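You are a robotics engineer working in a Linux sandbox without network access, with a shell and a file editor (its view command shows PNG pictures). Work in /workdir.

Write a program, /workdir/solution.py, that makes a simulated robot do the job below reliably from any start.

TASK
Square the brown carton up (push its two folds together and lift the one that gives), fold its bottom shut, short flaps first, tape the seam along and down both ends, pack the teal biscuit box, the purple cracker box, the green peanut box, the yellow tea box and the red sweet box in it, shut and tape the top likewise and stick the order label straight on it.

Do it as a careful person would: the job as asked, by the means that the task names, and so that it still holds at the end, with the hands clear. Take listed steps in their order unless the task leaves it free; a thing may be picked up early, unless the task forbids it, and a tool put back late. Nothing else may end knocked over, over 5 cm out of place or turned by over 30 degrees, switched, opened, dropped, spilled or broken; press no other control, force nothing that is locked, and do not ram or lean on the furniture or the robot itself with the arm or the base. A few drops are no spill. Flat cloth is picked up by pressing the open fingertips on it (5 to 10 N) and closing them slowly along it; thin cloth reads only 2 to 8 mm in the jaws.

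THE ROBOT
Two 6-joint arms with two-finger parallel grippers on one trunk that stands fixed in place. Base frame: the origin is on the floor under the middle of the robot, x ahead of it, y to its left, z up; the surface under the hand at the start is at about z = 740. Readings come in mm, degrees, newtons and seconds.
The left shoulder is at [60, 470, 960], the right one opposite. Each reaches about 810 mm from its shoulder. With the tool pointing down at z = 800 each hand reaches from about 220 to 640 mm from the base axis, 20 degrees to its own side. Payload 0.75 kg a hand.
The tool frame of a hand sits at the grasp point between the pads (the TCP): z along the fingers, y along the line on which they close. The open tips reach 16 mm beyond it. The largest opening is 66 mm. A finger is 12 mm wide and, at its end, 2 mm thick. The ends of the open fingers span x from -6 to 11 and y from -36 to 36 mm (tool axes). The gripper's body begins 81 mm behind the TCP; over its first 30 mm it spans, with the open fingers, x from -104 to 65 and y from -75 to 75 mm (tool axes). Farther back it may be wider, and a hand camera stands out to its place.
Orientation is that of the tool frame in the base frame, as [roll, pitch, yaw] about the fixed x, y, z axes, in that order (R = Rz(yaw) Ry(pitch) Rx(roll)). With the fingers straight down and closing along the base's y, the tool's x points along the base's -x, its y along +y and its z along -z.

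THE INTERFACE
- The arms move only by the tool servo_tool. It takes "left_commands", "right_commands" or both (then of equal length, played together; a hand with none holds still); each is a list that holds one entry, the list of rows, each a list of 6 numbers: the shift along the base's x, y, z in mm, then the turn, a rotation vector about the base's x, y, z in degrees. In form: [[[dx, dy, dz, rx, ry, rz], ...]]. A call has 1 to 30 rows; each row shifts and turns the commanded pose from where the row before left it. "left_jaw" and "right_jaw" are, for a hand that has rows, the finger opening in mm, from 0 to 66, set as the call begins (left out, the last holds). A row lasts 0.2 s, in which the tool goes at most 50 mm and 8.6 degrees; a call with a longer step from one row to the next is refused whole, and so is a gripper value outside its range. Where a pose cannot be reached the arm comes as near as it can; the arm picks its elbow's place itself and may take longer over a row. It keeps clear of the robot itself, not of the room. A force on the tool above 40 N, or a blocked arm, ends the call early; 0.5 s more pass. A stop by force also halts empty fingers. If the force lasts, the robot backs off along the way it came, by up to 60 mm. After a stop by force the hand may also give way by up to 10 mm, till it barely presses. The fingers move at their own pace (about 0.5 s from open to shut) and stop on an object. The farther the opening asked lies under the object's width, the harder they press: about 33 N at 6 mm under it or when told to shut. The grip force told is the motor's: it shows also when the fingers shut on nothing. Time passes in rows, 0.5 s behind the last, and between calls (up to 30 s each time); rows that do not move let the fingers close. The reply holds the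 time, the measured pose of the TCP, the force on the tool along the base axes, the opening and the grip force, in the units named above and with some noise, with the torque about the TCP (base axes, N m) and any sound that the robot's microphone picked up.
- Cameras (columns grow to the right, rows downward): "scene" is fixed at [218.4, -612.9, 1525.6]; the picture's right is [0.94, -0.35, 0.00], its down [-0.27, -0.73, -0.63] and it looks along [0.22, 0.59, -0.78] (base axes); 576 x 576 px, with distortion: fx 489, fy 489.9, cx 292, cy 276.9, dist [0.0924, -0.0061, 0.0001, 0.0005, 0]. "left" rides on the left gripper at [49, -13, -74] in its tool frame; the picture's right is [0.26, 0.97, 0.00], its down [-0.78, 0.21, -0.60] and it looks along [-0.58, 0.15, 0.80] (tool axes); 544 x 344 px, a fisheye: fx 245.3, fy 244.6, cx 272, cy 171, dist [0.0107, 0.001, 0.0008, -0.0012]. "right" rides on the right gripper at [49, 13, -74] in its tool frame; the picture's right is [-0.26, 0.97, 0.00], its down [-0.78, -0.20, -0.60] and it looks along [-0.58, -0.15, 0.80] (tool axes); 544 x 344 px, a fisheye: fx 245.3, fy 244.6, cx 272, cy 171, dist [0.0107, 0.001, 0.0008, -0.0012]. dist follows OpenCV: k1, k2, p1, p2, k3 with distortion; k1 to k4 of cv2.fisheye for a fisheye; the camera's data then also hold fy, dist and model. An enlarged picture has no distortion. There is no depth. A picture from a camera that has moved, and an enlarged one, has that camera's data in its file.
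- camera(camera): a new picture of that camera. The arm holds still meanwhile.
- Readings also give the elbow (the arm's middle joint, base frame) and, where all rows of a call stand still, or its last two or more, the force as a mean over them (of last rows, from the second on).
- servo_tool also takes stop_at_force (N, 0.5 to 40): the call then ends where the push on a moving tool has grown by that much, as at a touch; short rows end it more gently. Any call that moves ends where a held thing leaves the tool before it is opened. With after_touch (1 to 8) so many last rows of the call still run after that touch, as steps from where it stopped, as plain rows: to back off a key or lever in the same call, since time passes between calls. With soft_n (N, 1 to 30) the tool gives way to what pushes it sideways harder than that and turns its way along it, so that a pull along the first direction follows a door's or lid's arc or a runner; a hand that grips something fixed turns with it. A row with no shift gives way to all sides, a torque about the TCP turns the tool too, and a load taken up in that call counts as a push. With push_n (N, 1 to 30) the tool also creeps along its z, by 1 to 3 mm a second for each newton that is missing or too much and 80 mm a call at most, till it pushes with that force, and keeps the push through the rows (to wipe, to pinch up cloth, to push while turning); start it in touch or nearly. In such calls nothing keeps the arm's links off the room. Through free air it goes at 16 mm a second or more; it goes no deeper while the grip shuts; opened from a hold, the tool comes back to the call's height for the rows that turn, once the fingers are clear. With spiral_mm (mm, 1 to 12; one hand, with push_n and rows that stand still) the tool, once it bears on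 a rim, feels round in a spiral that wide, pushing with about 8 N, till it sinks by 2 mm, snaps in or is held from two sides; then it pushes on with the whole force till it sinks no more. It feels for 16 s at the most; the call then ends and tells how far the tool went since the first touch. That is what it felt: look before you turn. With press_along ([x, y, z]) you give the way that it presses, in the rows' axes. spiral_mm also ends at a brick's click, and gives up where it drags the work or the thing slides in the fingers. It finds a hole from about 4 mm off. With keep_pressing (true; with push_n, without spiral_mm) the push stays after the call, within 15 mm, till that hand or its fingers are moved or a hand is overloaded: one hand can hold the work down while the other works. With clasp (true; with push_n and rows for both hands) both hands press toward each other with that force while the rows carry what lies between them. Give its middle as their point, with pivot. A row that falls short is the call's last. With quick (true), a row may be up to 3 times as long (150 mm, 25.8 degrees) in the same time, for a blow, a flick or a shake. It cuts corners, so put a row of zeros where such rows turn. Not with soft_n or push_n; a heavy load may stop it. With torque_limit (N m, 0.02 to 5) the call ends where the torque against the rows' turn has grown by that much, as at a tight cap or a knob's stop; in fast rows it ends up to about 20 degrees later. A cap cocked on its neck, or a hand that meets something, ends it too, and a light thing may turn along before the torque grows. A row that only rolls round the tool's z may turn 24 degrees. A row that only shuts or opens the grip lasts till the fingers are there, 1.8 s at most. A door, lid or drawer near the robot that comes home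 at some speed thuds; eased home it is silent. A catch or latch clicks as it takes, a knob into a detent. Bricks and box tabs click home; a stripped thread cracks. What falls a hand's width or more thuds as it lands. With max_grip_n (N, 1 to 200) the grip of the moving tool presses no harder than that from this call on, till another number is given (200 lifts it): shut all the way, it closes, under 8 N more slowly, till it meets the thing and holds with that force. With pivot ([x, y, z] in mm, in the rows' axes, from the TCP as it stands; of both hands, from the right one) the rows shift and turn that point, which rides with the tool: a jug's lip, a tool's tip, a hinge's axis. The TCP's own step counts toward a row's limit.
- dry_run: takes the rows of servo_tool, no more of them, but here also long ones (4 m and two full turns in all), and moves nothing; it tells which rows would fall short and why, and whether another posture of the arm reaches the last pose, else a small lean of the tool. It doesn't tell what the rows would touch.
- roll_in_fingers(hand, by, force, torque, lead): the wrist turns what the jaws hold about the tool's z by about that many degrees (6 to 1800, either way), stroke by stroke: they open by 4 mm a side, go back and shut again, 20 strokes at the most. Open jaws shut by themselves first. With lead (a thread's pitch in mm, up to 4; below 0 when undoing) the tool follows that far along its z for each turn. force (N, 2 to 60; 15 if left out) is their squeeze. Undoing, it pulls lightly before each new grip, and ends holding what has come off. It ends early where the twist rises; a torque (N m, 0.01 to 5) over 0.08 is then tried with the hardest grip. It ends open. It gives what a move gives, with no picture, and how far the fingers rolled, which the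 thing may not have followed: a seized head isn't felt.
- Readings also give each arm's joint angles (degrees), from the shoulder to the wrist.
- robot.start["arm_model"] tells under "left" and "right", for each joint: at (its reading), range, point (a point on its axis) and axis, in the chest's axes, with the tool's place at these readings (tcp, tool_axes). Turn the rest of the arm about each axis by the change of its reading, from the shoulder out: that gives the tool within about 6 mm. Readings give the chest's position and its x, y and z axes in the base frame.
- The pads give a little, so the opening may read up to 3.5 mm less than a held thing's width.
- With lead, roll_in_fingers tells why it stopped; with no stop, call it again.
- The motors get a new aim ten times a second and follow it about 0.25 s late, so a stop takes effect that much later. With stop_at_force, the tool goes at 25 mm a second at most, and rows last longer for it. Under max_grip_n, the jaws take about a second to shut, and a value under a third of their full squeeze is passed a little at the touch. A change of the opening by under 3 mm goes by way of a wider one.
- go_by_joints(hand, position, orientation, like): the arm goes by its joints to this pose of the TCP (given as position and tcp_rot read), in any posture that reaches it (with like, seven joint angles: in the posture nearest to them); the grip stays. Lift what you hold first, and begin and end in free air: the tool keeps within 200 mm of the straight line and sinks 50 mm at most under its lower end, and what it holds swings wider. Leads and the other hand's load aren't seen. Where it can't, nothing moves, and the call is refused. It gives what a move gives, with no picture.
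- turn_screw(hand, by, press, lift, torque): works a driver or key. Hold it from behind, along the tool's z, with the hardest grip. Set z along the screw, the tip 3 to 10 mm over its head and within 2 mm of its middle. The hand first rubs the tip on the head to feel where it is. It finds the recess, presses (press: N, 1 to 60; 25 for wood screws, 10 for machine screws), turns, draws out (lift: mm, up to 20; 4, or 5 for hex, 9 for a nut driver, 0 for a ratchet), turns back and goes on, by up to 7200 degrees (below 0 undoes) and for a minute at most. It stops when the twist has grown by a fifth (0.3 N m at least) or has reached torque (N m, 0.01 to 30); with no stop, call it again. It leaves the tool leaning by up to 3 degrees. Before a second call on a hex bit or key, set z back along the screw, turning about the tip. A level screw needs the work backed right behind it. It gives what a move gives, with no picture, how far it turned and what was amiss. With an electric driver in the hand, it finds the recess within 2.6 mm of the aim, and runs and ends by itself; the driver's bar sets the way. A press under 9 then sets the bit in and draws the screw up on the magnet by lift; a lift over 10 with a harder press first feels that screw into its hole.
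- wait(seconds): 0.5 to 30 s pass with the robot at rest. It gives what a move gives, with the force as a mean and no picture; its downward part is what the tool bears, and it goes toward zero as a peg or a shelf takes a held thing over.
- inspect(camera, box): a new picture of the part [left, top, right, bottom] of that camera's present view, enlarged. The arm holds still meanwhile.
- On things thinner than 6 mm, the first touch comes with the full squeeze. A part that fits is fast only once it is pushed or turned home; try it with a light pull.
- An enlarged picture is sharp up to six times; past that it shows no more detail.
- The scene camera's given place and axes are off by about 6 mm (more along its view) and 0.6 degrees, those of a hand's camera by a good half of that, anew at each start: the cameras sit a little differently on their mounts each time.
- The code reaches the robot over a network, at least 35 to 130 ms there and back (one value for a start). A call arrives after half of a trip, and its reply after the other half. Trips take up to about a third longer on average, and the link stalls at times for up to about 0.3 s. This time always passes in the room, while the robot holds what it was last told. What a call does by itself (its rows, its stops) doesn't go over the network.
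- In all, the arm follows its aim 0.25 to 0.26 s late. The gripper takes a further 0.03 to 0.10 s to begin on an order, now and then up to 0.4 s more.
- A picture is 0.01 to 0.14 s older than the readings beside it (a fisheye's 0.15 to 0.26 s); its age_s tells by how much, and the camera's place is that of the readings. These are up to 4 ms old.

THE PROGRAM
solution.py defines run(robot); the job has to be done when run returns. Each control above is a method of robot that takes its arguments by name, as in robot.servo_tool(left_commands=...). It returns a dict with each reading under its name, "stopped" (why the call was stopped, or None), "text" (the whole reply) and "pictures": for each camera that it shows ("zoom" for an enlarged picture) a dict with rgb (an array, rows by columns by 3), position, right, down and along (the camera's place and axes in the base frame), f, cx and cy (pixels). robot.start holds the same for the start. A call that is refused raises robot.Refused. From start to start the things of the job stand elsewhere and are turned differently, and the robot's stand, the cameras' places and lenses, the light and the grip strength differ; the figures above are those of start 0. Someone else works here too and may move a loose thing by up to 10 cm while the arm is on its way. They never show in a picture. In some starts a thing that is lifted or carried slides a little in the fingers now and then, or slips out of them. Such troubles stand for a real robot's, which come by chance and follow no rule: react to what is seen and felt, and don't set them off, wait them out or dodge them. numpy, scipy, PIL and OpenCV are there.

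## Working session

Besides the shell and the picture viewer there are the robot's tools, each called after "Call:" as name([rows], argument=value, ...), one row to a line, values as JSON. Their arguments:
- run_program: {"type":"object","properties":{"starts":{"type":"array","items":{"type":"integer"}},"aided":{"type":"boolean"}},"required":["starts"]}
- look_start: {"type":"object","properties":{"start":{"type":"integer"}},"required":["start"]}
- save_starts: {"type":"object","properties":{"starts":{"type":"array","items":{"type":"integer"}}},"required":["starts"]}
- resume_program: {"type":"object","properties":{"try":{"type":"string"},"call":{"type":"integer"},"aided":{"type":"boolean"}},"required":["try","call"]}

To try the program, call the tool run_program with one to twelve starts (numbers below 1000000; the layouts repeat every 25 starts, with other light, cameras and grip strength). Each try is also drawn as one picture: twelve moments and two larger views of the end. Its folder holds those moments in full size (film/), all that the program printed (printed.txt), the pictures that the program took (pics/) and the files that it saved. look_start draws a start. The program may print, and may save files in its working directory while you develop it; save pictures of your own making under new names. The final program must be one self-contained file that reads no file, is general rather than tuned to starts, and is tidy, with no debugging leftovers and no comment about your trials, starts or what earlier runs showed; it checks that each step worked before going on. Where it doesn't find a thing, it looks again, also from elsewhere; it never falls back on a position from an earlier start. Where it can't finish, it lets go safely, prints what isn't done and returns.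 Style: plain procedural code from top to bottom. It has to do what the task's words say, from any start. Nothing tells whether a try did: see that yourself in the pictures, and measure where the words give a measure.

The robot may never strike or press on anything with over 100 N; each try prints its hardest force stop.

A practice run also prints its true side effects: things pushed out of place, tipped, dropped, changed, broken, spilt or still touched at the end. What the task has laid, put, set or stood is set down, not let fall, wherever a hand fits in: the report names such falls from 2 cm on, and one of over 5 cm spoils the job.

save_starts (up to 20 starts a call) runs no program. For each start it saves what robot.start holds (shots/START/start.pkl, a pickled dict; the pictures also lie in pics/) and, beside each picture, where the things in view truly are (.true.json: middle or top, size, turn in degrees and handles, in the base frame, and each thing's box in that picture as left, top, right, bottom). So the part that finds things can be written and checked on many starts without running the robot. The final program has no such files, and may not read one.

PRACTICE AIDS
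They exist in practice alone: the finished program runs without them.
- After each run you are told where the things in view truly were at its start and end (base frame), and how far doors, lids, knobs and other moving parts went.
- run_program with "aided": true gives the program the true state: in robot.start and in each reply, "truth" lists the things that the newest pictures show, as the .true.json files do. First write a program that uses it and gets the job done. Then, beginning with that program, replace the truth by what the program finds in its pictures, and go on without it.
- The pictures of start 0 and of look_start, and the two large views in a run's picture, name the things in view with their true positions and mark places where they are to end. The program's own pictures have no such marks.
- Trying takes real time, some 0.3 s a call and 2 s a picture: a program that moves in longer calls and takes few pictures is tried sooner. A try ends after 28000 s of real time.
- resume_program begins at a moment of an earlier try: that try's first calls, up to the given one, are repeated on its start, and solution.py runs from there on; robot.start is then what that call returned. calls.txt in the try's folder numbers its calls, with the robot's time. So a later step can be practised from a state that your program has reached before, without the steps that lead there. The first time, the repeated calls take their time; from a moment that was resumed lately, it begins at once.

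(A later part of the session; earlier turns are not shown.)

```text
truly, parts that move: brown carton back wall turns from 90 (shut) to 0 (open) degrees: 178 at the start, 45 to 178 on the way, 91.7 at the end; brown carton back bottom flap turns from 90 (shut) to 0 (open) degrees: 0 at the start, -9.3 to 90.6 on the way, 90.4 at the end; brown carton left wall turns from 90 (shut) to 0 (open) degrees: 2 at the start, 2 to 93.1 on the way, 88.3 at the end; brown carton front bottom flap turns from 90 (shut) to 0 (open) degrees: 0 at the start, 0 to 90.5 on the way, 90.3 at the end; brown carton right wall turns from 90 (shut) to 0 (open) degrees: 2 at the start, 2 to 135 on the way, 88.3 at the end; brown carton left bottom flap turns from 90 (shut) to 0 (open) degrees: 0 at the start, 0 to 155.2 on the way, 91.4 at the end; brown carton back top flap turns from 90 (shut) to 0 (open) degrees: 0 at the start, -1.1 to 1.8 on the way, 1.1 at the end; brown carton right bottom flap turns from 90 (shut) to 0 (open) degrees: -0 at the start, -0 to 156.2 on the way, 93.2 at the end
[253 t514 turn_over] Trying again: the carton is still bottom up.
[264 t529 peer] Trying again: the carton was not found.
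[275 t546 peer] Stopped: the carton was not found. Not done: turning it over, packing the boxes, shutting and taping its top, labelling it.
end 545.7 cpu 125 in recover

start 119: the program ran to its end; ended at 1209 s after 697 calls; force stops 0; side effects: teal biscuit box was let fall 2 cm into its place; picture: runs/079_start119/film.png
truly, at the start (base frame, mm): brown carton middle [479.0, -87.0, 742.0], turned -93.0 degrees; teal biscuit box middle [411.0, 126.0, 758.0], turned -3.0 degrees; brown carton inside top [429.0, -84.0, 818.0], turned -93.0 degrees; purple cracker box middle [399.0, 203.0, 760.0], turned 3.0 degrees; green peanut box middle [538.0, 171.0, 757.0], turned -10.0 degrees; yellow tea box middle [682.0, 170.0, 761.0], turned 80.0 degrees; red sweet box middle [621.0, 71.0, 753.0], turned -33.0 degrees; order label middle [683.0, -130.0, 815.0], turned -104.0 degrees; brown carton left bottom flap middle [391.0, -47.0, 748.0], turned to 0.0 degrees (shut 90.0, open 0.0); brown carton front bottom flap middle [385.0, -82.0, 742.0], turned to 0.0 degrees (shut 90.0, open 0.0); brown carton back bottom flap middle [376.0, -231.0, 751.0], turned to 0.0 degrees (shut 90.0, open 0.0); brown carton left wall middle [481.0, -52.0, 748.0], turned to 2.0 degrees (shut 90.0, open 0.0); brown carton back wall middle [470.0, -237.0, 751.0], turned to 178.0 degrees (shut 90.0, open 0.0); brown carton left top flap middle [571.0, -58.0, 748.0], turned to 0.0 degrees (shut 90.0, open 0.0); brown carton front top flap middle [573.0, -93.0, 742.0], turned to 0.0 degrees (shut 90.0, open 0.0); brown carton back top flap middle [563.0, -243.0, 751.0], turned to 0.0 degrees (shut 90.0, open 0.0)
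truly, at the end (base frame, mm): brown carton middle [470.0, -84.0, 797.0], turned -47.0 degrees; teal biscuit box middle [476.0, -194.0, 765.0], turned 43.0 degrees; purple cracker box middle [395.0, -111.0, 767.0], turned -136.0 degrees; yellow tea box middle [446.0, -140.0, 767.0], turned 44.0 degrees; red sweet box middle [433.0, -121.0, 799.0], turned -135.0 degrees; order label middle [683.0, -130.0, 815.0], turned -104.0 degrees; brown carton back top flap middle [361.0, -193.0, 891.0], turned to -0.4 degrees (shut 90.0, open 0.0); brown carton back wall middle [361.0, -193.0, 797.0], turned to 92.1 degrees (shut 90.0, open 0.0); blue towel middle [435.0, -645.0, 767.0], its own corners [[517.0, -612.0, 768.0], [442.0, -666.0, 752.0], [487.0, -732.0, 756.0], [407.0, -568.0, 748.0]], 21% lying open; brown carton right top flap middle [465.0, -193.0, 849.0], turned to 90.3 degrees (shut 90.0, open 0.0); white tray middle [439.0, -640.0, 754.0], turned -90.0 degrees; brown carton right wall middle [492.0, -220.0, 797.0], turned to 87.9 degrees (shut 90.0, open 0.0); brown carton left top flap middle [366.0, -83.0, 847.0], turned to 92.6 degrees (shut 90.0, open 0.0); brown carton back bottom flap middle [389.0, -167.0, 742.0], turned to 90.0 degrees (shut 90.0, open 0.0); brown carton right bottom flap middle [465.0, -193.0, 745.0], turned to 89.7 degrees (shut 90.0, open 0.0)
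truly, parts that move: brown carton left bottom flap turns from 90 (shut) to 0 (open) degrees: 0 at the start, 0 to 156.2 on the way, 89.7 at the end; brown carton front bottom flap turns from 90 (shut) to 0 (open) degrees: 0 at the start, 0 to 90.5 on the way, 90 at the end; brown carton back bottom flap turns from 90 (shut) to 0 (open) degrees: 0 at the start, -6.4 to 90.4 on the way, 90 at the end; brown carton left wall turns from 90 (shut) to 0 (open) degrees: 2 at the start, 2 to 91.3 on the way, 87.9 at the end; brown carton back wall turns from 90 (shut) to 0 (open) degrees: 178 at the start, 45 to 178 on the way, 92.1 at the end; brown carton left top flap turns from 90 (shut) to 0 (open) degrees: 0 at the start, 0 to 152.8 on the way, 92.6 at the end; brown carton front top flap turns from 90 (shut) to 0 (open) degrees: 0 at the start, 0 to 4.9 on the way, 1.3 at the end; brown carton back top flap turns from 90 (shut) to 0 (open) degrees: 0 at the start, -1.4 to 3.2 on the way, -0.4 at the end
[552 t923 fold_long_flap] Trying again: the carton is not where it was.
[581 t979 peer] Trying again: the carton was not found.
[604 t1025 peer] Trying again: the carton was not found.
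[627 t1070 peer] Trying again: the carton was not found.
[650 t1116 peer] Trying again: the carton was not found.
[673 t1162 peer] Trying again: the carton was not found.
[696 t1208 peer] Stopped: the carton was not found. Not done: shutting and taping its top, labelling it.
end 1207.5 cpu 159 in recover

start 123: the program ran to its end; ended at 1113 s after 607 calls; force stops 1, the hardest at 45 N; side effects: none; picture: runs/079_start123/film.png
truly, at the start (base frame, mm): teal biscuit box middle [359.0, 75.0, 758.0], turned 2.0 degrees; brown carton inside top [384.0, -100.0, 818.0], turned -90.0 degrees; purple cracker box middle [364.0, 155.0, 760.0], turned -2.0 degrees; green peanut box middle [628.0, -102.0, 757.0], turned 165.0 degrees; yellow tea box middle [481.0, 104.0, 761.0], turned 106.0 degrees; red sweet box middle [574.0, 81.0, 753.0], turned 153.0 degrees; order label middle [649.0, -295.0, 815.0], turned -90.0 degrees; brown carton back bottom flap middle [340.0, -250.0, 751.0], turned to 0.0 degrees (shut 90.0, open 0.0); brown carton front bottom flap middle [340.0, -100.0, 742.0], turned to 0.0 degrees (shut 90.0, open 0.0); brown carton left bottom flap middle [344.0, -65.0, 748.0], turned to 0.0 degrees (shut 90.0, open 0.0); brown carton right bottom flap middle [344.0, -285.0, 744.0], turned to -0.0 degrees (shut 90.0, open 0.0); brown carton back wall middle [434.0, -250.0, 751.0], turned to 178.0 degrees (shut 90.0, open 0.0); brown carton left wall middle [434.0, -65.0, 748.0], turned to 2.0 degrees (shut 90.0, open 0.0); brown carton right wall middle [434.0, -285.0, 744.0], turned to 2.0 degrees (shut 90.0, open 0.0); brown carton left top flap middle [524.0, -65.0, 748.0], turned to 0.0 degrees (shut 90.0, open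 0.0); brown carton back top flap middle [528.0, -250.0, 751.0], turned to 0.0 degrees (shut 90.0, open 0.0)
truly, at the end (base frame, mm): brown carton middle [486.0, -76.0, 797.0], turned -66.0 degrees; purple cracker box middle [406.0, -83.0, 766.0], turned -158.0 degrees; green peanut box middle [628.0, -102.0, 757.0], turned 165.0 degrees; yellow tea box middle [406.0, -26.0, 768.0], turned -158.0 degrees; red sweet box middle [456.0, -126.0, 760.0], turned 25.0 degrees; order label middle [649.0, -295.0, 815.0], turned -90.0 degrees; brown carton back top flap middle [348.0, -144.0, 891.0], turned to 1.1 degrees (shut 90.0, open 0.0); brown carton back wall middle [348.0, -144.0, 797.0], turned to 92.5 degrees (shut 90.0, open 0.0); brown carton right top flap middle [462.0, -213.0, 887.0], turned to 0.0 degrees (shut 90.0, open 0.0); brown carton right wall middle [462.0, -213.0, 797.0], turned to 87.5 degrees (shut 90.0, open 0.0); brown carton left top flap middle [371.0, -8.0, 887.0], turned to 0.0 degrees (shut 90.0, open 0.0); brown carton back bottom flap middle [383.0, -129.0, 742.0], turned to 90.1 degrees (shut 90.0, open 0.0); brown carton front top flap middle [485.0, -77.0, 891.0], turned to 1.3 degrees (shut 90.0, open 0.0); brown carton left wall middle [371.0, -8.0, 797.0], turned to 87.5 degrees (shut 90.0, open 0.0)
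truly, parts that move: brown carton back bottom flap turns from 90 (shut) to 0 (open) degrees: 0 at the start, -7.7 to 90.4 on the way, 90.1 at the end; brown carton front bottom flap turns from 90 (shut) to 0 (open) degrees: 0 at the start, 0 to 90.4 on the way, 90.1 at the end; brown carton left bottom flap turns from 90 (shut) to 0 (open) degrees: 0 at the start, 0 to 152.6 on the way, 89.8 at the end; brown carton right bottom flap turns from 90 (shut) to 0 (open) degrees: -0 at the start, -0 to 153.2 on the way, 89.8 at the end; brown carton back wall turns from 90 (shut) to 0 (open) degrees: 178 at the start, 45 to 178 on the way, 92.5 at the end; brown carton left wall turns from 90 (shut) to 0 (open) degrees: 2 at the start, 2 to 92.7 on the way, 87.5 at the end; brown carton right wall turns from 90 (shut) to 0 (open) degrees: 2 at the start, 2 to 135 on the way, 87.5 at the end; brown carton left top flap turns from 90 (shut) to 0 (open) degrees: 0 at the start, 0 to 0 on the way, 0 at the end
[40 t89 drag_tube] Trying again: the arms were stopped: stopped in row 3 (right hand): the force on the tool passed its limit at 45 N (the readings are from after the stop); the commanded pose is now the measured one.
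[302 t582 pick_box] Trying again: the right hand cannot get at the teal box.
[375 t687 pick_box] Trying again: the yellow box is not where it was.
[382 t699 pick_box] Trying again: the yellow box is not where it was.
[539 t947 pull_nearer] Trying again: the green box is not where it was.
[545 t962 pull_nearer] Trying again: the green box is not where it was.
[553 t979 pull_nearer] Trying again: the green box is not where it was.
[561 t995 pull_nearer] Trying again: the green box is not where it was.
[567 t1011 pull_nearer] Trying again: the green box is not where it was.
[573 t1026 pull_nearer] Trying again: the green box is not where it was.
[579 t1042 pull_nearer] Trying again: the green box is not where it was.
[585 t1058 pull_nearer] Trying again: the green box is not where it was.
[591 t1073 pull_nearer] Trying again: the green box is not where it was.
[597 t1088 pull_nearer] Trying again: the green box is not where it was.
[603 t1104 pull_nearer] Stopped: the green box is not where it was. Not done: packing the boxes, shutting and taping its top, labelling it.
end 1112.5 cpu 289 in recover
```

```bash
cd /workdir; ls; ls runs | tail -30; wc -l src/*; cat exp/full.py; cat tools/mres.sh
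```

```text
cal
dev
exp
log2.pkl
old
pics
runs
shots
solution.py
src
start0
tools
view
070_start2
071_start2
072_start2
073_start2
074_start2
075_start2
076_start2
077_start1
077_start2
077_start24
077_start6
078_start11
078_start15
078_start2
078_start24
078_start3
078_start6
078_start9
079_start100
079_start101
079_start102
079_start103
079_start106
079_start108
079_start109
079_start111
079_start115
079_start118
079_start119
079_start123
   200 src/00_base.py
   167 src/10_robot.py
   277 src/15_room.py
   242 src/20_calib.py
    88 src/30_things.py
   154 src/33_match.py
   191 src/35_find.py
   271 src/40_square.py
    91 src/60_flaps.py
   168 src/70_tape.py
    87 src/75_flip.py
   234 src/80_pack.py
    93 src/85_label.py
   140 src/88_places.py
   156 src/90_run.py
  2559 total
import traceback, time, os
IS_MOCK = os.getcwd() == '/tmp'
OUT = open(f'/tmp/mm{sys.argv[1]}' if IS_MOCK else 'marks.txt', 'w')
CAP = 1400
_print = print
def print(*a, **k):
    _print(*a, **k, file=OUT, flush=True)
    if str(a[0]).startswith(('Trying', 'Stopped', 'Not conf')): _print(f'[{len(LOG)} t{S.reading["time_s"]:.0f} {STAGE[0]}]', *a)
class Cap(Exception): pass
_call2 = call
def call(name, **kw):
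    r = _call2(name, **kw)
    if r.get('time_s', 0) > CAP and not CAPPED: CAPPED.append(1); raise Cap()
    return r
CAPPED = []
def tagged(tag):
    if not MOCK[0]: LOG[-1][3]['tag'] = tag
def state(c): return f"{c.pose[:2, 3].round()} h{turn_of(c.pose):.0f} " + (f'angle {c.angle:.0f}' if c.legs is None else f'legs {c.legs} {[round(a) for a in c.flaps]}')
if IS_MOCK:
    def find_everything():
        layout_room(int(sys.argv[1])); S.scene = look('scene'); choose_parking(S.scene.pose[:3, 3], S.middle); both(*S.parking.values())
    def spot(name, views, span=NEARBY):
        if name == 'carton': S.rivals = []
        return span != (14, 14)
    def views_of(point, size): S.robot.t += 1.2; return []
    def measure_gun(): S.robot.t += 1.2
    def bare_places(): return []
    def lies_in_carton(name, views): return True
    def label_is_straight(): return True
    def touch_down(t): return dict.fromkeys(t, 0)
    FD = [400]
    def finger_distance():
        FD[0] -= 3
        return FD[0]
else:
    _spot, _fit, _measure_gun, _tape_shows, _colour_area, _calibrate = spot, fit, measure_gun, tape_shows, colour_area, calibrate
    FITS = []
    def fit(*a, **k):
        r = _fit(*a, **k); FITS.append(r); return r
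    def calibrate(views):
        b = _calibrate(views); print('inliers', np.bincount(b.view[b.errors < 1.2])); return b
    def spot(name, views, span=NEARBY):
        FITS.clear(); t0 = time.process_time(); before = S.place[name]; r = _spot(name, views, span); tagged(name); b = best_of(FITS)
        o = f"  <{len(LOG)}> {name} {''.join(v.camera[0] for v in views[:4])} {'ok' if r else 'NO'} {[round(f.score) for f in FITS]} {' '.join(f'{p[0]:.2f}/{p[1]:.1f}' for p in b.parts)} "
        o += state(S.carton) if name == 'carton' else f"{S.place[name][:2, 3].round()} h{turn_of(S.place[name]):.0f}" + (' SIDE' if name in BOXES and S.sizes[name][2] != BOXES[name][2] else '')
        d = difference(before, S.place[name]); o += f' moved {d[0]:.0f},{d[1]:.0f},{d[5]:.0f}'
        try:
            c = true_carton() if name == 'carton' else None; T = c.pose if c else true_place(name); d = difference(T, S.place[name])
            o += f' err {d[0]:.0f},{d[1]:.0f},{wrap(d[5], 180):.1f}' + (' TRUE' + state(c).split(']', 1)[1] if c else '')
        except Exception: pass
        print(o, f'{time.process_time() - t0:.1f}s'); return r
    def measure_gun():
        try: _measure_gun()
        finally: tagged('held gun'); b = FITS[-1]; print(f'  <{len(LOG)}> held gun', round(b.score), b.parts, S.held[:3, 3], 'beta', round(heading((-S.held[2, 2], S.held[0, 2]))))
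    def tape_shows(view, face, start, end):
        r = _tape_shows(view, face, start, end); print('     tape', view.camera, face[:3, 3].round(), r and round(r, 2)); return r
    def colour_area(view, kind, T, half):
        r = _colour_area(view, kind, T, half); print('     area', view.camera, kind, round(r)); return r
    _lis = label_is_straight
    def label_is_straight():
        r = _lis(); b = FITS[-1]; print('label', r, b.score, b.parts, apply(inverse(S.carton.pose), b.pose[:3, 3]), round(turn_of(b.pose) - turn_of(S.carton.pose), 1)); return r
def logged(name):
    f = globals()[name]
    def g(*a, **k):
        print(f'== {name} {[x for x in a if isinstance(x, (str, int))]} call {len(LOG)} t {S.reading["time_s"]:.0f} cpu {time.process_time():.0f}')
        STAGE[0] = name
        r = f(*a, **k)
        if name == 'pull_nearer' and r: print('   -> pulled to', S.place[a[0]][:2, 3], round(turn_of(S.place[a[0]])))
        if name.endswith('place'): print('   ->', r[:2, 3], round(turn_of(r)))
        return r
    globals()[name] = g
STAGE = ['']
for name in ('square_up clear_left_fold drag_tube stand_up best_place fold_short_flap fold_long_flap hold_flaps fetch_gun tape_seam put_gun_back turn_over slide_carton '
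             'pack_box pick_box put_box pull_nearer peel_label lay_label smooth_label recover peer').split(): logged(name)
def guarded(f, *a):
    try: f(*a); _print('end', S.reading['time_s'], 'cpu', round(time.process_time()), 'in', STAGE[0])
    except Exception as e:
        traceback.print_exc(file=OUT); _print('FAILED in', STAGE[0], 'call', len(LOG), 't', S.reading['time_s'], repr(e))
    if not MOCK[0]: close_up(middle_of('carton'), 480)
_run = run
def run(robot):
    if not MOCK[0]: note(robot.start)
    guarded(_run, robot)
for n in "$@"; do echo "-- $n: $(grep -v '^!!' /tmp/mk$n | grep -v 'mock ok' | cut -c1-150 | tail -4 | tr '\n' '|') $(grep -E '^== (slide|drag|clear_left|put_box)|pulled' /tmp/mm$n | awk '{print $2=="pulled"?"pull":$2}' | sort | uniq -c | tr -s ' \n' ' ')"; done
```

```bash
cd /workdir; cat src/00_base.py src/10_robot.py src/15_room.py
```

```text
"""Erects a carton, tapes its bottom, packs five boxes, tapes its top and labels it.

Units are mm, degrees and newtons. A pose is a 4x4 matrix in the base frame.
"""
import contextlib
import functools
import heapq
import itertools
import math
from types import SimpleNamespace

import cv2
import numpy as np
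from scipy.sparse import coo_matrix
from scipy.sparse.csgraph import connected_components, dijkstra
from scipy.spatial import cKDTree
from scipy.spatial.transform import Rotation

TABLE = 740.0
ARMS = ("left", "right")
MIRROR = {"left": -1.0, "right": 1.0}
SHOULDER = {"left": np.array([60.0, 470, 960]), "right": np.array([60.0, -470, 960])}
UPPER_ARM, FOREARM, HAND, ELBOW_OFFSET = 305.94, 300.0, 199.7, 11.31
JOINT_LOW = np.array([-175, -104, ELBOW_OFFSET, -175, -105, -175.0])
JOINT_HIGH = np.array([175, 72.5, 178, 175, 112, 175.0])
STIFFNESS = np.array([62, 220, 230, 60, 100, 20.0])  # N m per radian
SAG = np.array([0, 0.15, 0.15, 0.68, 0.43, 0])  # degrees per N m of the arm's own weight
FRICTION = np.array([0.18, 0.5, 0.42, 0.25, 0.2, 0.25])  # degrees of lag
LOAD_FRICTION = np.array([0, 0.04, 0, 0, 0, 0])  # degrees of lag per N m
FINGERTIP = np.array([2.5, 0, 16])
UP = np.array([0, 0, 1.0])
PARK = np.array([5, -48, 136, 0, 72, 0.0])
EMPTY = SimpleNamespace(name=None, blocks=[], points=np.zeros((0, 3)), weight=0, centre=np.zeros(3), contact=FINGERTIP, seat=0)

S = SimpleNamespace()  # what the program knows about the robot and the things


class Trouble(Exception):
    """A step did not work out."""


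# ---------------------------------------------------------------- geometry

def vec(*values):
    return np.array(values, float)


def unit(v):
    return np.asarray(v, float) / norm(v)[..., None]


def norm(v):
    return np.sqrt(np.einsum("...i,...i", v, v))


def sin(angle):
    return math.sin(math.radians(angle))


def cos(angle):
    return math.cos(math.radians(angle))


def wrap(angle, period=360):
    return (angle + period / 2) % period - period / 2


def heading(v):
    return math.degrees(math.atan2(v[1], v[0]))


def rx(a):
    return np.array([[1, 0, 0], [0, cos(a), -sin(a)], [0, sin(a), cos(a)]])


def ry(a):
    return np.array([[cos(a), 0, sin(a)], [0, 1, 0], [-sin(a), 0, cos(a)]])


def rz(a):
    return np.array([[cos(a), -sin(a), 0], [sin(a), cos(a), 0], [0, 0, 1]])


def rotation(rotvec):
    return cv2.Rodrigues(np.radians(np.asarray(rotvec, float)))[0]


def rotvec(R):
    return np.degrees(cv2.Rodrigues(R)[0][:, 0])


def pose(p=(0, 0, 0), R=np.eye(3)):
    T = np.zeros((4, 4))
    T[:3, :3], T[:3, 3], T[3, 3] = R, p, 1
    return T


def inverse(T):
    return pose(-T[:3, :3].T @ T[:3, 3], T[:3, :3].T)


def apply(T, points):
    return np.asarray(points, float) @ T[:3, :3].T + T[:3, 3]


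def shifted(T, v):
    return pose(T[:3, 3] + v, T[:3, :3])


def about(point, R):
    """The turn R about a point."""
    return pose(point - R @ np.asarray(point, float), R)


def frame(z, y):
    x = unit(np.cross(y, z))
    return np.column_stack([x, np.cross(unit(z), x), unit(z)])


def difference(T0, T1):
    return np.concatenate([T1[:3, 3] - T0[:3, 3], rotvec(T1[:3, :3] @ T0[:3, :3].T)])


def stepped(T, step):
    return pose(T[:3, 3] + step[:3], rotation(step[3:]) @ T[:3, :3])


def aim(towards, tilt, roll=0):
    """Fingers leaning by tilt from straight down; at roll 0 they close level, camera underneath."""
    return rz(towards) @ ry(-tilt) @ np.diag([-1.0, 1, -1]) @ rz(roll)


def tip(point, R, local=FINGERTIP):
    """The tool pose that has the middle between the fingertips, or another point of the hand, at this point."""
    return pose(point - R @ local, R)


# ---------------------------------------------------------------- kinematics

def chain(arm, q):
    """The tool pose, and a point on each joint's axis with that axis."""
    s = MIRROR[arm]
    R1 = rz(s * q[0])
    R2 = R1 @ ry(q[1])
    R3 = R2 @ ry(q[2])
    R4 = R3 @ rz(s * q[3])
    R6 = R4 @ ry(q[4]) @ rz(s * q[5])
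    elbow = SHOULDER[arm] + R2 @ vec(60, 0, 300)
    wrist = elbow + R3[:, 2] * FOREARM
    points = np.array([SHOULDER[arm], SHOULDER[arm], elbow, wrist, wrist, wrist])
    axes = np.array([s * UP, R1[:, 1], R1[:, 1], s * R3[:, 2], R4[:, 1], s * R6[:, 2]])
    return pose(wrist + R6[:, 2] * HAND, R6), points, axes


def forward(arm, q):
    return chain(arm, q)[0]


def solutions(arm, T):
    """The joint angles for a tool pose, with the wrist bent either way."""
    s = MIRROR[arm]
    x, y, z = (T[:3, 3] - T[:3, 2] * HAND - SHOULDER[arm]).tolist()
    c = (x * x + y * y + z * z - UPPER_ARM ** 2 - FOREARM ** 2) / (2 * UPPER_ARM * FOREARM)
    if abs(c) > 1:
        return []
    swing, bend = heading((x, y)), math.degrees(math.acos(c))
    lean = heading((z, math.hypot(x, y))) - heading((UPPER_ARM + FOREARM * c, FOREARM * sin(bend)))
    M = (ry(-lean - bend) @ rz(-swing) @ T[:3, :3]).tolist()
    q4, q6 = heading((M[0][2], M[1][2])), heading((-M[2][0], M[2][1]))
    q5 = math.degrees(math.acos(min(1, max(-1, M[2][2]))))
    base = (s * swing, lean - ELBOW_OFFSET, bend + ELBOW_OFFSET)
    return [vec(*base, s * q4, q5, s * q6), vec(*base, s * wrap(q4 + 180), -q5, s * wrap(q6 + 180))]


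def nearest(arm, T, q):
    """The joint angles for a tool pose that follow on from q, or None."""
    if not (options := solutions(arm, T)):
        return None
    changes = wrap(np.array(options) - q)
    return q + changes[np.abs(changes).sum(1).argmin()]


def margin(q):
    """How far the joints are from their limits."""
    return min((q - JOINT_LOW).min(), (JOINT_HIGH - q).min())


def torques(arm, q, force, local):
    """The joint torques (N m) with which a point of the hand presses with this force."""
    T, points, axes = chain(arm, q)
    return (np.cross(apply(T, local) - points, force) * axes).sum(1) / 1000


def weight_torques(arm, q):
    T, points, axes = chain(arm, q)
    shoulder, elbow, wrist = points[1:4]
    masses = ((7.8, shoulder + 0.7 * (elbow - shoulder), 2), (7.4, elbow + 0.55 * (wrist - elbow), 3),
              (7.6, apply(T, (-7, 0, -104)), 6))
    return sum((np.cross(at - points, UP * newtons) * axes).sum(1) * (np.arange(6) < joints)
               for newtons, at, joints in masses) / 1000


# ---------------------------------------------------------------- moving the soft arms

def call(name, **arguments):
    try:
        reply = getattr(S.robot, name)(**arguments)
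    except S.robot.Refused as refusal:
        raise Trouble(f"the robot refused: {refusal}") from refusal
    if "left_position" in reply:
        S.reading = reply
    return reply


def read_pose(arm):
    R = Rotation.from_euler("xyz", S.reading[arm + "_tcp_rot"], degrees=True).as_matrix()
    return pose(S.reading[arm + "_position"], R)


def read_joints(arm):
    return np.delete(np.array(S.reading[arm + "_joint angles"], float), 2)


def where(arm):
    """Where the tool truly is."""
    q = read_joints(arm)
    return forward(arm, q + S.offset[arm]) @ inverse(forward(arm, q)) @ read_pose(arm)


def goal(arm):
    """Where the tool was last sent, without the lead that makes it press."""
    return forward(arm, S.q[arm])


def opening(arm):
    return S.reading[arm + "_gripper_width"]


def restart_from_reading(arm):
    S.command[arm] = read_pose(arm)
    S.q[arm] = read_joints(arm) + S.offset[arm]
    S.force[arm] = np.zeros(3)
    S.trim[arm] = np.zeros(6)


def by_joints(arm, command, q):
    """Sets the command outright; the arm goes there by its joints. Only in free air."""
    reply = call("go_by_joints", hand=arm, position=command[:3, 3].tolist(), like=np.insert(q - S.offset[arm], 2, 0).tolist(),
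                 orientation=Rotation.from_matrix(command[:3, :3]).as_euler("xyz", degrees=True).tolist())
    S.command[arm], S.q[arm], S.force[arm], S.trim[arm] = command, q, np.zeros(3), np.zeros(6)
    if reply["stopped"]:
        restart_from_reading(arm)
        raise Trouble(f"the {arm} arm was stopped: {reply['stopped']}")


def take_over(robot):
    """Sets both arms' commands to known poses."""
    S.robot, S.reading = robot, robot.start
    S.offset, S.mount, S.trim, S.slack = ({arm: np.zeros(6) for arm in ARMS} for _ in range(4))
    S.load = dict.fromkeys(ARMS, EMPTY)
    S.command, S.q, S.force = {}, {}, {}
    S.scene_error, S.room, S.parking = np.zeros(6), furniture(), dict.fromkeys(ARMS, PARK)
    S.place, S.home, S.sizes, S.rivals, S.mislaid = {}, {}, dict(BOXES), [], set()
    S.packed, S.doubts, S.random, S.fold_height = [], [], np.random.default_rng(0), 1.2
    for arm in ARMS:
        restart_from_reading(arm)
    for arm in ARMS:
        by_joints(arm, S.command[arm], S.q[arm])


def pressing(target, force):
    """A waypoint at which the hand presses on the work with this force."""
    return target, np.asarray(force, float)


def spell_out(starts, paths, speed, turn):
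    """Rows of (joint angles, force) for each arm. Poses are joined by straight lines, joint angles evenly."""
    rows = {arm: [starts[arm]] for arm in paths}
    for k in range(max(map(len, paths.values()))):
        legs, count = {}, 1
        for arm, path in paths.items():
            point = path[min(k, len(path) - 1)]
            target, force = point if isinstance(point, tuple) else (point, np.zeros(3))
            q0, force0 = rows[arm][-1]
            T0 = forward(arm, q0)
            if target.ndim == 1:
                way = [forward(arm, q0 + (target - q0) * t) for t in np.linspace(0, 1, 9)]
                steps = 8 * np.array([difference(a, b) for a, b in zip(way, way[1:])])
                size = max(norm(steps[:, :3]).max() / speed, norm(steps[:, 3:]).max() / turn,
                           np.abs(target - q0).max() / (1.5 * turn))
                step = target - q0
            else:
                step = difference(T0, target)
                size = max(norm(step[:3]) / speed, norm(step[3:]) / turn)
            count = max(count, math.ceil(size - 1e-6), math.ceil(norm(force - force0) / 6))
            legs[arm] = target.ndim, q0, T0, step, force0, force
        for arm, (kind, q0, T0, step, force0, force) in legs.items():
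            for t in np.arange(1, count + 1) / count:
                q = q0 + step * t if kind == 1 else nearest(arm, stepped(T0, step * t), rows[arm][-1][0])
                if q is None:
                    raise Trouble(f"the {arm} arm does not reach")
                rows[arm].append((q, force0 + (force - force0) * t))
    return rows


def servo_pose(arm, q, force, slack, trim):
    """The command that brings the arm to q against its weight, its friction and the work."""
    load = S.load[arm]
    weight = weight_torques(arm, q)
    work = torques(arm, q, force, load.contact) + torques(arm, q, UP * load.weight, load.centre)
    lead = SAG * weight + np.degrees(work / STIFFNESS) + (FRICTION + LOAD_FRICTION * np.abs(weight)) * slack
    return forward(arm, q - S.offset[arm] + trim + lead)


def move(left=None, right=None, speed=36, turn=7, jaws=None, hold=0, **limits):
    """Runs the arms through their waypoints together. Tells why it was stopped, if it was."""
    paths = {arm: path if isinstance(path, list) else [path]
             for arm, path in zip(ARMS, (left, right)) if path is not None}
    rows = spell_out({arm: (S.q[arm], S.force[arm]) for arm in paths}, paths, speed, turn)
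    plan, last = [], {arm: (S.command[arm], S.slack[arm], S.trim[arm]) for arm in paths}
    for k in range(1, len(next(iter(rows.values())))):
        now = {}
        for arm in paths:
            q, force = rows[arm][k]
            change = q - rows[arm][k - 1][0]
            slack = np.clip(last[arm][1] + change / 0.25, -1, 1)
            trim = last[arm][2] * np.exp(-np.abs(change) / 15)
            now[arm] = servo_pose(arm, q, force, slack, trim), slack, trim
        steps = {arm: difference(last[arm][0], now[arm][0]) for arm in paths}
        parts = max(1, *(math.ceil(max(norm(s[:3]) / 49, norm(s[3:]) / 8.5)) for s in steps.values()))
        plan += [{arm: (steps[arm] / parts, *now[arm], *rows[arm][k]) for arm in paths}] * parts
        last = now
    plan += [{arm: (np.zeros(6), *plan[-1][arm][1:]) for arm in paths}] * hold
    for first in range(0, len(plan), 30):
        batch = plan[first:first + 30]
        arguments = {arm + "_commands": [[row[arm][0].tolist() for row in batch]] for arm in paths}
        arguments.update({arm + "_jaw": float(width) for arm, width in (jaws or {}).items()})
        for arm in paths:
            for row in batch:
                S.command[arm] = stepped(S.command[arm], row[arm][0])
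            S.slack[arm], S.trim[arm], S.q[arm], S.force[arm] = batch[-1][arm][2:]
        reply = call("servo_tool", **arguments, **limits)
        if reply["stopped"] or "out of reach" in reply["text"]:
            for arm in paths:
                restart_from_reading(arm)
            return reply["stopped"] or "out of reach"
    return None


def go(arm, path, jaw=None, **options):
    return move(**{arm: path}, jaws=None if jaw is None else {arm: jaw}, **options)


def settle(*arms, within=2.0):
    """Trims the commands till the hands, in free air, truly are where they were sent."""
    for _ in range(3):
        off = [arm for arm in arms if norm(where(arm)[:3, 3] - goal(arm)[:3, 3]) > within]
        if not off:
            return
        for arm in off:
            reached = nearest(arm, where(arm), S.q[arm])
            error = S.q[arm] - (read_joints(arm) + S.offset[arm] if reached is None or abs(reached[4]) < 15 else reached)
            error[np.abs(error) < (0.08, 0.08, 0.1, 0.25, 0.25, 0.4)] = 0
            reverses = error * S.slack[arm] < 0
            S.trim[arm] = S.trim[arm] + error * np.where(reverses, 0.5, 1)
            S.slack[arm] = np.where(error == 0, S.slack[arm], np.sign(error))
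        move(**{arm: pressing(S.q[arm], S.force[arm]) for arm in off})


# ---------------------------------------------------------------- keeping clear of things

def block(T, size):
    return SimpleNamespace(pose=T, half=vec(*size) / 2)


def between(low, high):
    return block(pose((vec(*low) + high) / 2), vec(*high) - low)


def placed(T, blocks):
    return [block(T @ b.pose, 2 * b.half) for b in blocks]


def surface(blocks, step=17):
    """Points all over the blocks."""
    points = [np.zeros((0, 3))]
    for b in blocks:
        grid = np.array(list(itertools.product(*(np.linspace(-1, 1, math.ceil(2 * h / step) + 1) for h in b.half))))
        points.append(apply(b.pose, grid[(np.abs(grid) == 1).any(1)] * b.half))
    return np.vstack(points)


def furniture():
    poster = pose((810, 0, 850), frame((-0.87, 0, 0.49), (0, 1, 0)))
    return {"table": [between((255, -1500, TABLE - 100), (1000, 1500, TABLE))],
            "bench": [between((-300, -900, 0), (172, 900, 832))],
            "poster": placed(poster, [between((-130, -1500, -100), (260, 1500, 0))])}


def hand_blocks(arm):
    """The gripper's body with both cameras and the wrist, in the tool frame."""
    return [between((-23, -75, -99), (19, 75, -75)), between((-40, -22, -135), (28, 22, -95)),
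            block(pose((-90, 0, -116), ry(24)), (48, 50, 26)), between((-70, -12, -135), (-40, 12, -112)),
            block(pose((40, 13 * MIRROR[arm], -83)), (46, 22, 20)), between((-34, -34, -222), (34, 34, -135))]


@functools.cache
def hand_points(arm, jaw):
    fingers = [(x, side * (jaw / 2 + y), 16 - back) for back in range(0, 90, 8) for side in (-1, 1)
               for x in (-3 - min(0.38 * back, 26), 8 + min(0.27 * back, 18))
               for y in (0.07 * back, 2 + min(0.42 * back, 22))]
    return np.vstack([fingers, surface(hand_blocks(arm))])


def arm_blocks(arm, q, jaw, load=EMPTY):
    """The whole arm, in the base frame."""
    T, joints, axes = chain(arm, q)
    links = [block(pose((a + b) / 2, frame(b - a, axes[1])), (width, width, norm(b - a) + 40))
             for a, b, width in ((joints[1], joints[2], 90), (joints[2], joints[3], 60))]
    fingers = [between((-6 - x, -jaw / 2 - y, z - 30), (10 + x, jaw / 2 + y, z))
               for x, y, z in ((6, 10, 16), (16, 20, -14), (20, 24, -44))]
    return links + placed(T, hand_blocks(arm) + fingers + load.blocks)


def stacked(blocks):
    poses = np.array([b.pose for b in blocks])
    return poses[:, :3, :3], np.einsum("bji,bj->bi", poses[:, :3, :3], poses[:, :3, 3]), np.array([b.half for b in blocks])


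def obstacles(arm, ignore=()):
    other = ARMS[arm == "left"]
    room = {**S.room, other: arm_blocks(other, S.q[other], opening(other), S.load[other])}
    return stacked([b for name, blocks in room.items() if name not in ignore for b in blocks])


def distances(points, stack):
    """For each of the stacked blocks the distance of the nearest point; negative inside."""
    axes, centres, half = stack
    out = np.abs(points @ axes - centres[:, None]) - half[:, None]
    return (norm(np.maximum(out, 0)) + np.minimum(out.max(-1), 0)).min(1)


def free_round(name, blocks):
    """How far a thing would be from the others if it took up these blocks."""
    others = [b for thing, parts in S.room.items() if thing not in (name, "table") for b in parts]
    return distances(surface(blocks, 25), stacked(others)).min()


def clearance(arm, q, stack, jaw, load=EMPTY):
    T, joints, _ = chain(arm, q)
    points = apply(T, np.vstack([hand_points(arm, round(jaw)), load.points]))
    near = distances(points[::12], stack) < 110
    hand = distances(points, [part[near] for part in stack]).min(initial=60)
    return min(hand, distances(np.linspace(joints[2], joints[3], 8), stack).min() - 32)


def follow(arm, q, way):
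    """The joint angles along straight lines through the poses, or None where the arm cannot do that smoothly."""
    path = [q]
    for start, end in zip(way, way[1:]):
        step = difference(start, end)
        count = math.ceil(max(norm(step[:3]) / 25, norm(step[3:]) / 8, 1))
        for t in np.arange(1, count + 1) / count:
            path.append(nearest(arm, stepped(start, step * t), path[-1]))
            if path[-1] is None or np.abs(path[-1] - path[-2]).max() > 30:
                return None
    return path


def ease(path):
    """How far, in degrees, a path keeps from the joints' limits, the straight elbow and the straight wrist."""
    path = np.array(path)
    return min(margin(path), path[:, 2].min() - ELBOW_OFFSET - 12, 2 * np.abs(path[:, 4]).min() - 10)


def choose(arm, options, jaw, ignore=(), load=EMPTY, least=3):
    """The best of several options, each with a way of poses and a cost; None if the arm can follow none of them.

    The option is given its first and last joint angles and a score.
    """
    stack, paths, best = obstacles(arm, ignore), [], None
    for option in options:
        for q in solutions(arm, option.way[0]):
            path = follow(arm, q, option.way) if ease([q]) > 4 else None
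            if path and ease(path) > 4:
                paths.append((min(ease(path), 14) - 0.02 * (abs(q[3]) + abs(q[5]) / 2) - option.cost, path, option))
    for merit, path, option in sorted(paths, key=lambda entry: -entry[0]):
        if best and merit + 16 <= best.score:
            break
        room = 16
        for q in path[::-1]:
            room = min(room, clearance(arm, q, stack, jaw, load)) if room >= least else room
        if room >= least and (not best or merit + room > best.score):
            best = SimpleNamespace(**vars(option), first=path[0], last=path[-1], score=merit + room)
    return best


def option(way, cost=0.0, **more):
    return SimpleNamespace(way=way, cost=cost, **more)


def route(arm, target, jaw):
    """Joint angles to go through on the way to the target: the shortest clear way over a few likely postures."""
    stack, load, start = obstacles(arm), S.load[arm], S.q[arm]
    ends = [(forward(arm, q)[:3, 3], clearance(arm, q, stack, jaw, load)) for q in (start, target)]

    def clear(q):
        T = forward(arm, q)
        wanted = min(26, *(room - 3 + 0.12 * norm(T[:3, 3] - at) for at, room in ends))
        return seated(T, load) and clearance(arm, q, stack, jaw, load) > wanted

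    nodes = [start, target]
    for q in (start, target):
        T = forward(arm, q)
        ways_out = [UP * 40, UP * 90, UP * 170, UP * 260, -T[:3, 2] * 50, UP * 80 - T[:3, 2] * 100]
        nodes += [nearest(arm, shifted(T, out), q) for out in ways_out]
    for _ in range(70):
        nodes.append(start + (target - start) * S.random.random() + S.random.normal((0, -20, 0, 0, 0, 0), (22, 20, 22, 30, 30, 30)))
    nodes = nodes[:2] + [q for q in nodes[2:] + [PARK] if q is not None and ease([q]) > 4 and abs(q[4]) > 20 and clear(q)]
    nodes, tools = np.array(nodes), np.array([forward(arm, q)[:3, 3] for q in nodes])
    lengths = np.maximum(norm(tools - tools[:, None]), 3.5 * np.abs(nodes - nodes[:, None]).max(-1))
    costs, proven = lengths + 40 + 200 * (np.outer(nodes[:, 4], nodes[:, 4]) < 0), set()
    while True:
        before = dijkstra(costs, indices=1, return_predecessors=True)[1]
        if before[0] < 0:
            raise Trouble(f"the {arm} arm finds no clear way")
        path = [0]
        while path[-1] != 1:
            path.append(before[path[-1]])
        for i, j in zip(path, path[1:]):
            steps = np.linspace(nodes[i], nodes[j], math.ceil(costs[i, j] / 18) + 1)[1:-1]
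            if (i, j) not in proven and not all(map(clear, S.random.permutation(steps))):
                costs[i, j] = costs[j, i] = np.inf
                break
            proven.add((i, j))
        else:
            return [nodes[i] for i in path[1:]]


def run_way(arm, path, jaw=None, **options):
    """Like go, for a way on which nothing should stop the hand."""
    reason = go(arm, path, jaw, **options)
    if reason:
        raise Trouble(f"the {arm} arm was stopped: {reason}")


def run_regardless(arm, path, jaw=None, **options):
    """Like run_way, where it does no harm if the work slips out of the fingers on the way."""
    if go(arm, path, jaw, **options):
        run_way(arm, path[-1] if isinstance(path, list) else path, jaw, **options)


def both(left, right, **options):
    reason = move(left, right, **options)
    if reason:
        raise Trouble(f"the arms were stopped: {reason}")


def travel(arm, target, jaw=None, speed=38):
    """Takes the arm through free air to these joint angles. Through the straight wrist it has to go by its joints."""
    way = [S.q[arm]]
    for q in route(arm, target, max(opening(arm), jaw or 0)):
        last = way[-1]
        if last[4] * q[4] < 0:
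            shares = sorted(np.clip((vec(-14, 14) - last[4]) / (q[4] - last[4]), 0, 1))
            before, after = (last + (q - last) * share for share in shares)
            run_way(arm, way[1:] + [before], jaw, speed=speed, turn=speed / 5)
            by_joints(arm, servo_pose(arm, after, np.zeros(3), 0, 0), after)
            way = [after]
        way.append(q)
    run_way(arm, way[1:], jaw, speed=speed, turn=speed / 5)


def first_hit(eye, directions, blocks):
    """How far rays from the eye go till they meet one of the blocks."""
    reach, directions = np.full(directions.shape[:-1], 1e4, np.float32), np.float32(directions)
    for b in blocks:
        enter, leave = 0, reach
        for axis, half in zip(np.float32(b.pose[:3, :3].T), np.float32(b.half)):
            slope = 1 / (directions @ axis + 1e-9)
            middle, spread = np.float32((b.pose[:3, 3] - eye) @ axis) * slope, half * np.abs(slope)
            enter, leave = np.maximum(enter, middle - spread), np.minimum(leave, middle + spread)
        reach = np.where(enter < leave, enter, reach)
    return reach


def hidden(eye, points, blocks, short=4):
    """Which of the points one of the blocks hides from the eye."""
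    return first_hit(eye, unit(points - eye), blocks) < norm(points - eye) - short


def choose_parking(eye, middle):
    """Each arm is to fold up where it hides least of the table round this y from the fixed camera."""
    work = np.array(list(itertools.product(range(270, 660, 40), middle + np.arange(-420, 341, 40), (760, 930))), float)
    postures = [PARK + (turn, 0, 0, 0, 0, 0) for turn in (0, 20, -20, 40, -40, 55, -60, 70, 85)]
    S.parking = {arm: min(postures, key=lambda q: hidden(eye, work, arm_blocks(arm, q, 66)).sum() + abs(q[0] - PARK[0]) / 10)
                 for arm in ARMS}


def parked(arm):
    return np.abs(S.q[arm] - S.parking[arm]).max() < 1


def park(*arms):
    for arm in arms:
        if not parked(arm):
            travel(arm, S.parking[arm])


def back_off(arm):
    """The hand stops pressing, lets go of what it does not carry, and gets clear of what it touches."""
    if S.load[arm].name in (None, "carton"):
        S.load[arm] = EMPTY
        go(arm, S.q[arm], min(66, opening(arm) + 26), hold=2, max_grip_n=200)
    here, stack = where(arm), obstacles(arm)
    ways = [[here, shifted(here, UP * up - here[:3, 2] * back)] for up, back in ((55, 10), (35, 40), (0, 55), (20, 0))]
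    paths = [path for way in ways if (path := follow(arm, S.q[arm], way)) and margin(path) > 0]
    rooms = [sum(min(clearance(arm, path[k], stack, opening(arm), S.load[arm]), 15) for k in (1, -1)) for path in paths]
    go(arm, paths[np.argmax(rooms)] if paths else S.q[arm], speed=12)


def approach(arm, options, jaw, what, ignore=(), least=3):
    """Takes the arm to the beginning of the best option and returns that."""
    best = choose(arm, options, jaw, ignore, S.load[arm], least)
    if not best:
        raise Trouble(f"the {arm} hand cannot get at {what}")
    travel(arm, best.first, None if S.load[arm].name else jaw)
    return best


def load_of(name, blocks, weight, centre, contact=FINGERTIP, seat=0):
    """What a hand carries, in its tool frame. With seat (1 or -1) its weight has to turn it that way round y."""
    return SimpleNamespace(name=name, blocks=blocks, points=surface(blocks, 22), weight=weight, centre=centre, contact=contact, seat=seat)


def take_up(arm, load, held):
    """The hand carries a thing from the table, with the tool in this pose in the thing's frame."""
    S.load[arm], S.held = load, held
    S.room.pop(load.name, None)
    S.mislaid.discard(load.name)


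def seated(T, load):
    return load.seat * np.cross(T[:3, :3] @ load.centre, -UP * load.weight) @ T[:3, 1] > -90
```

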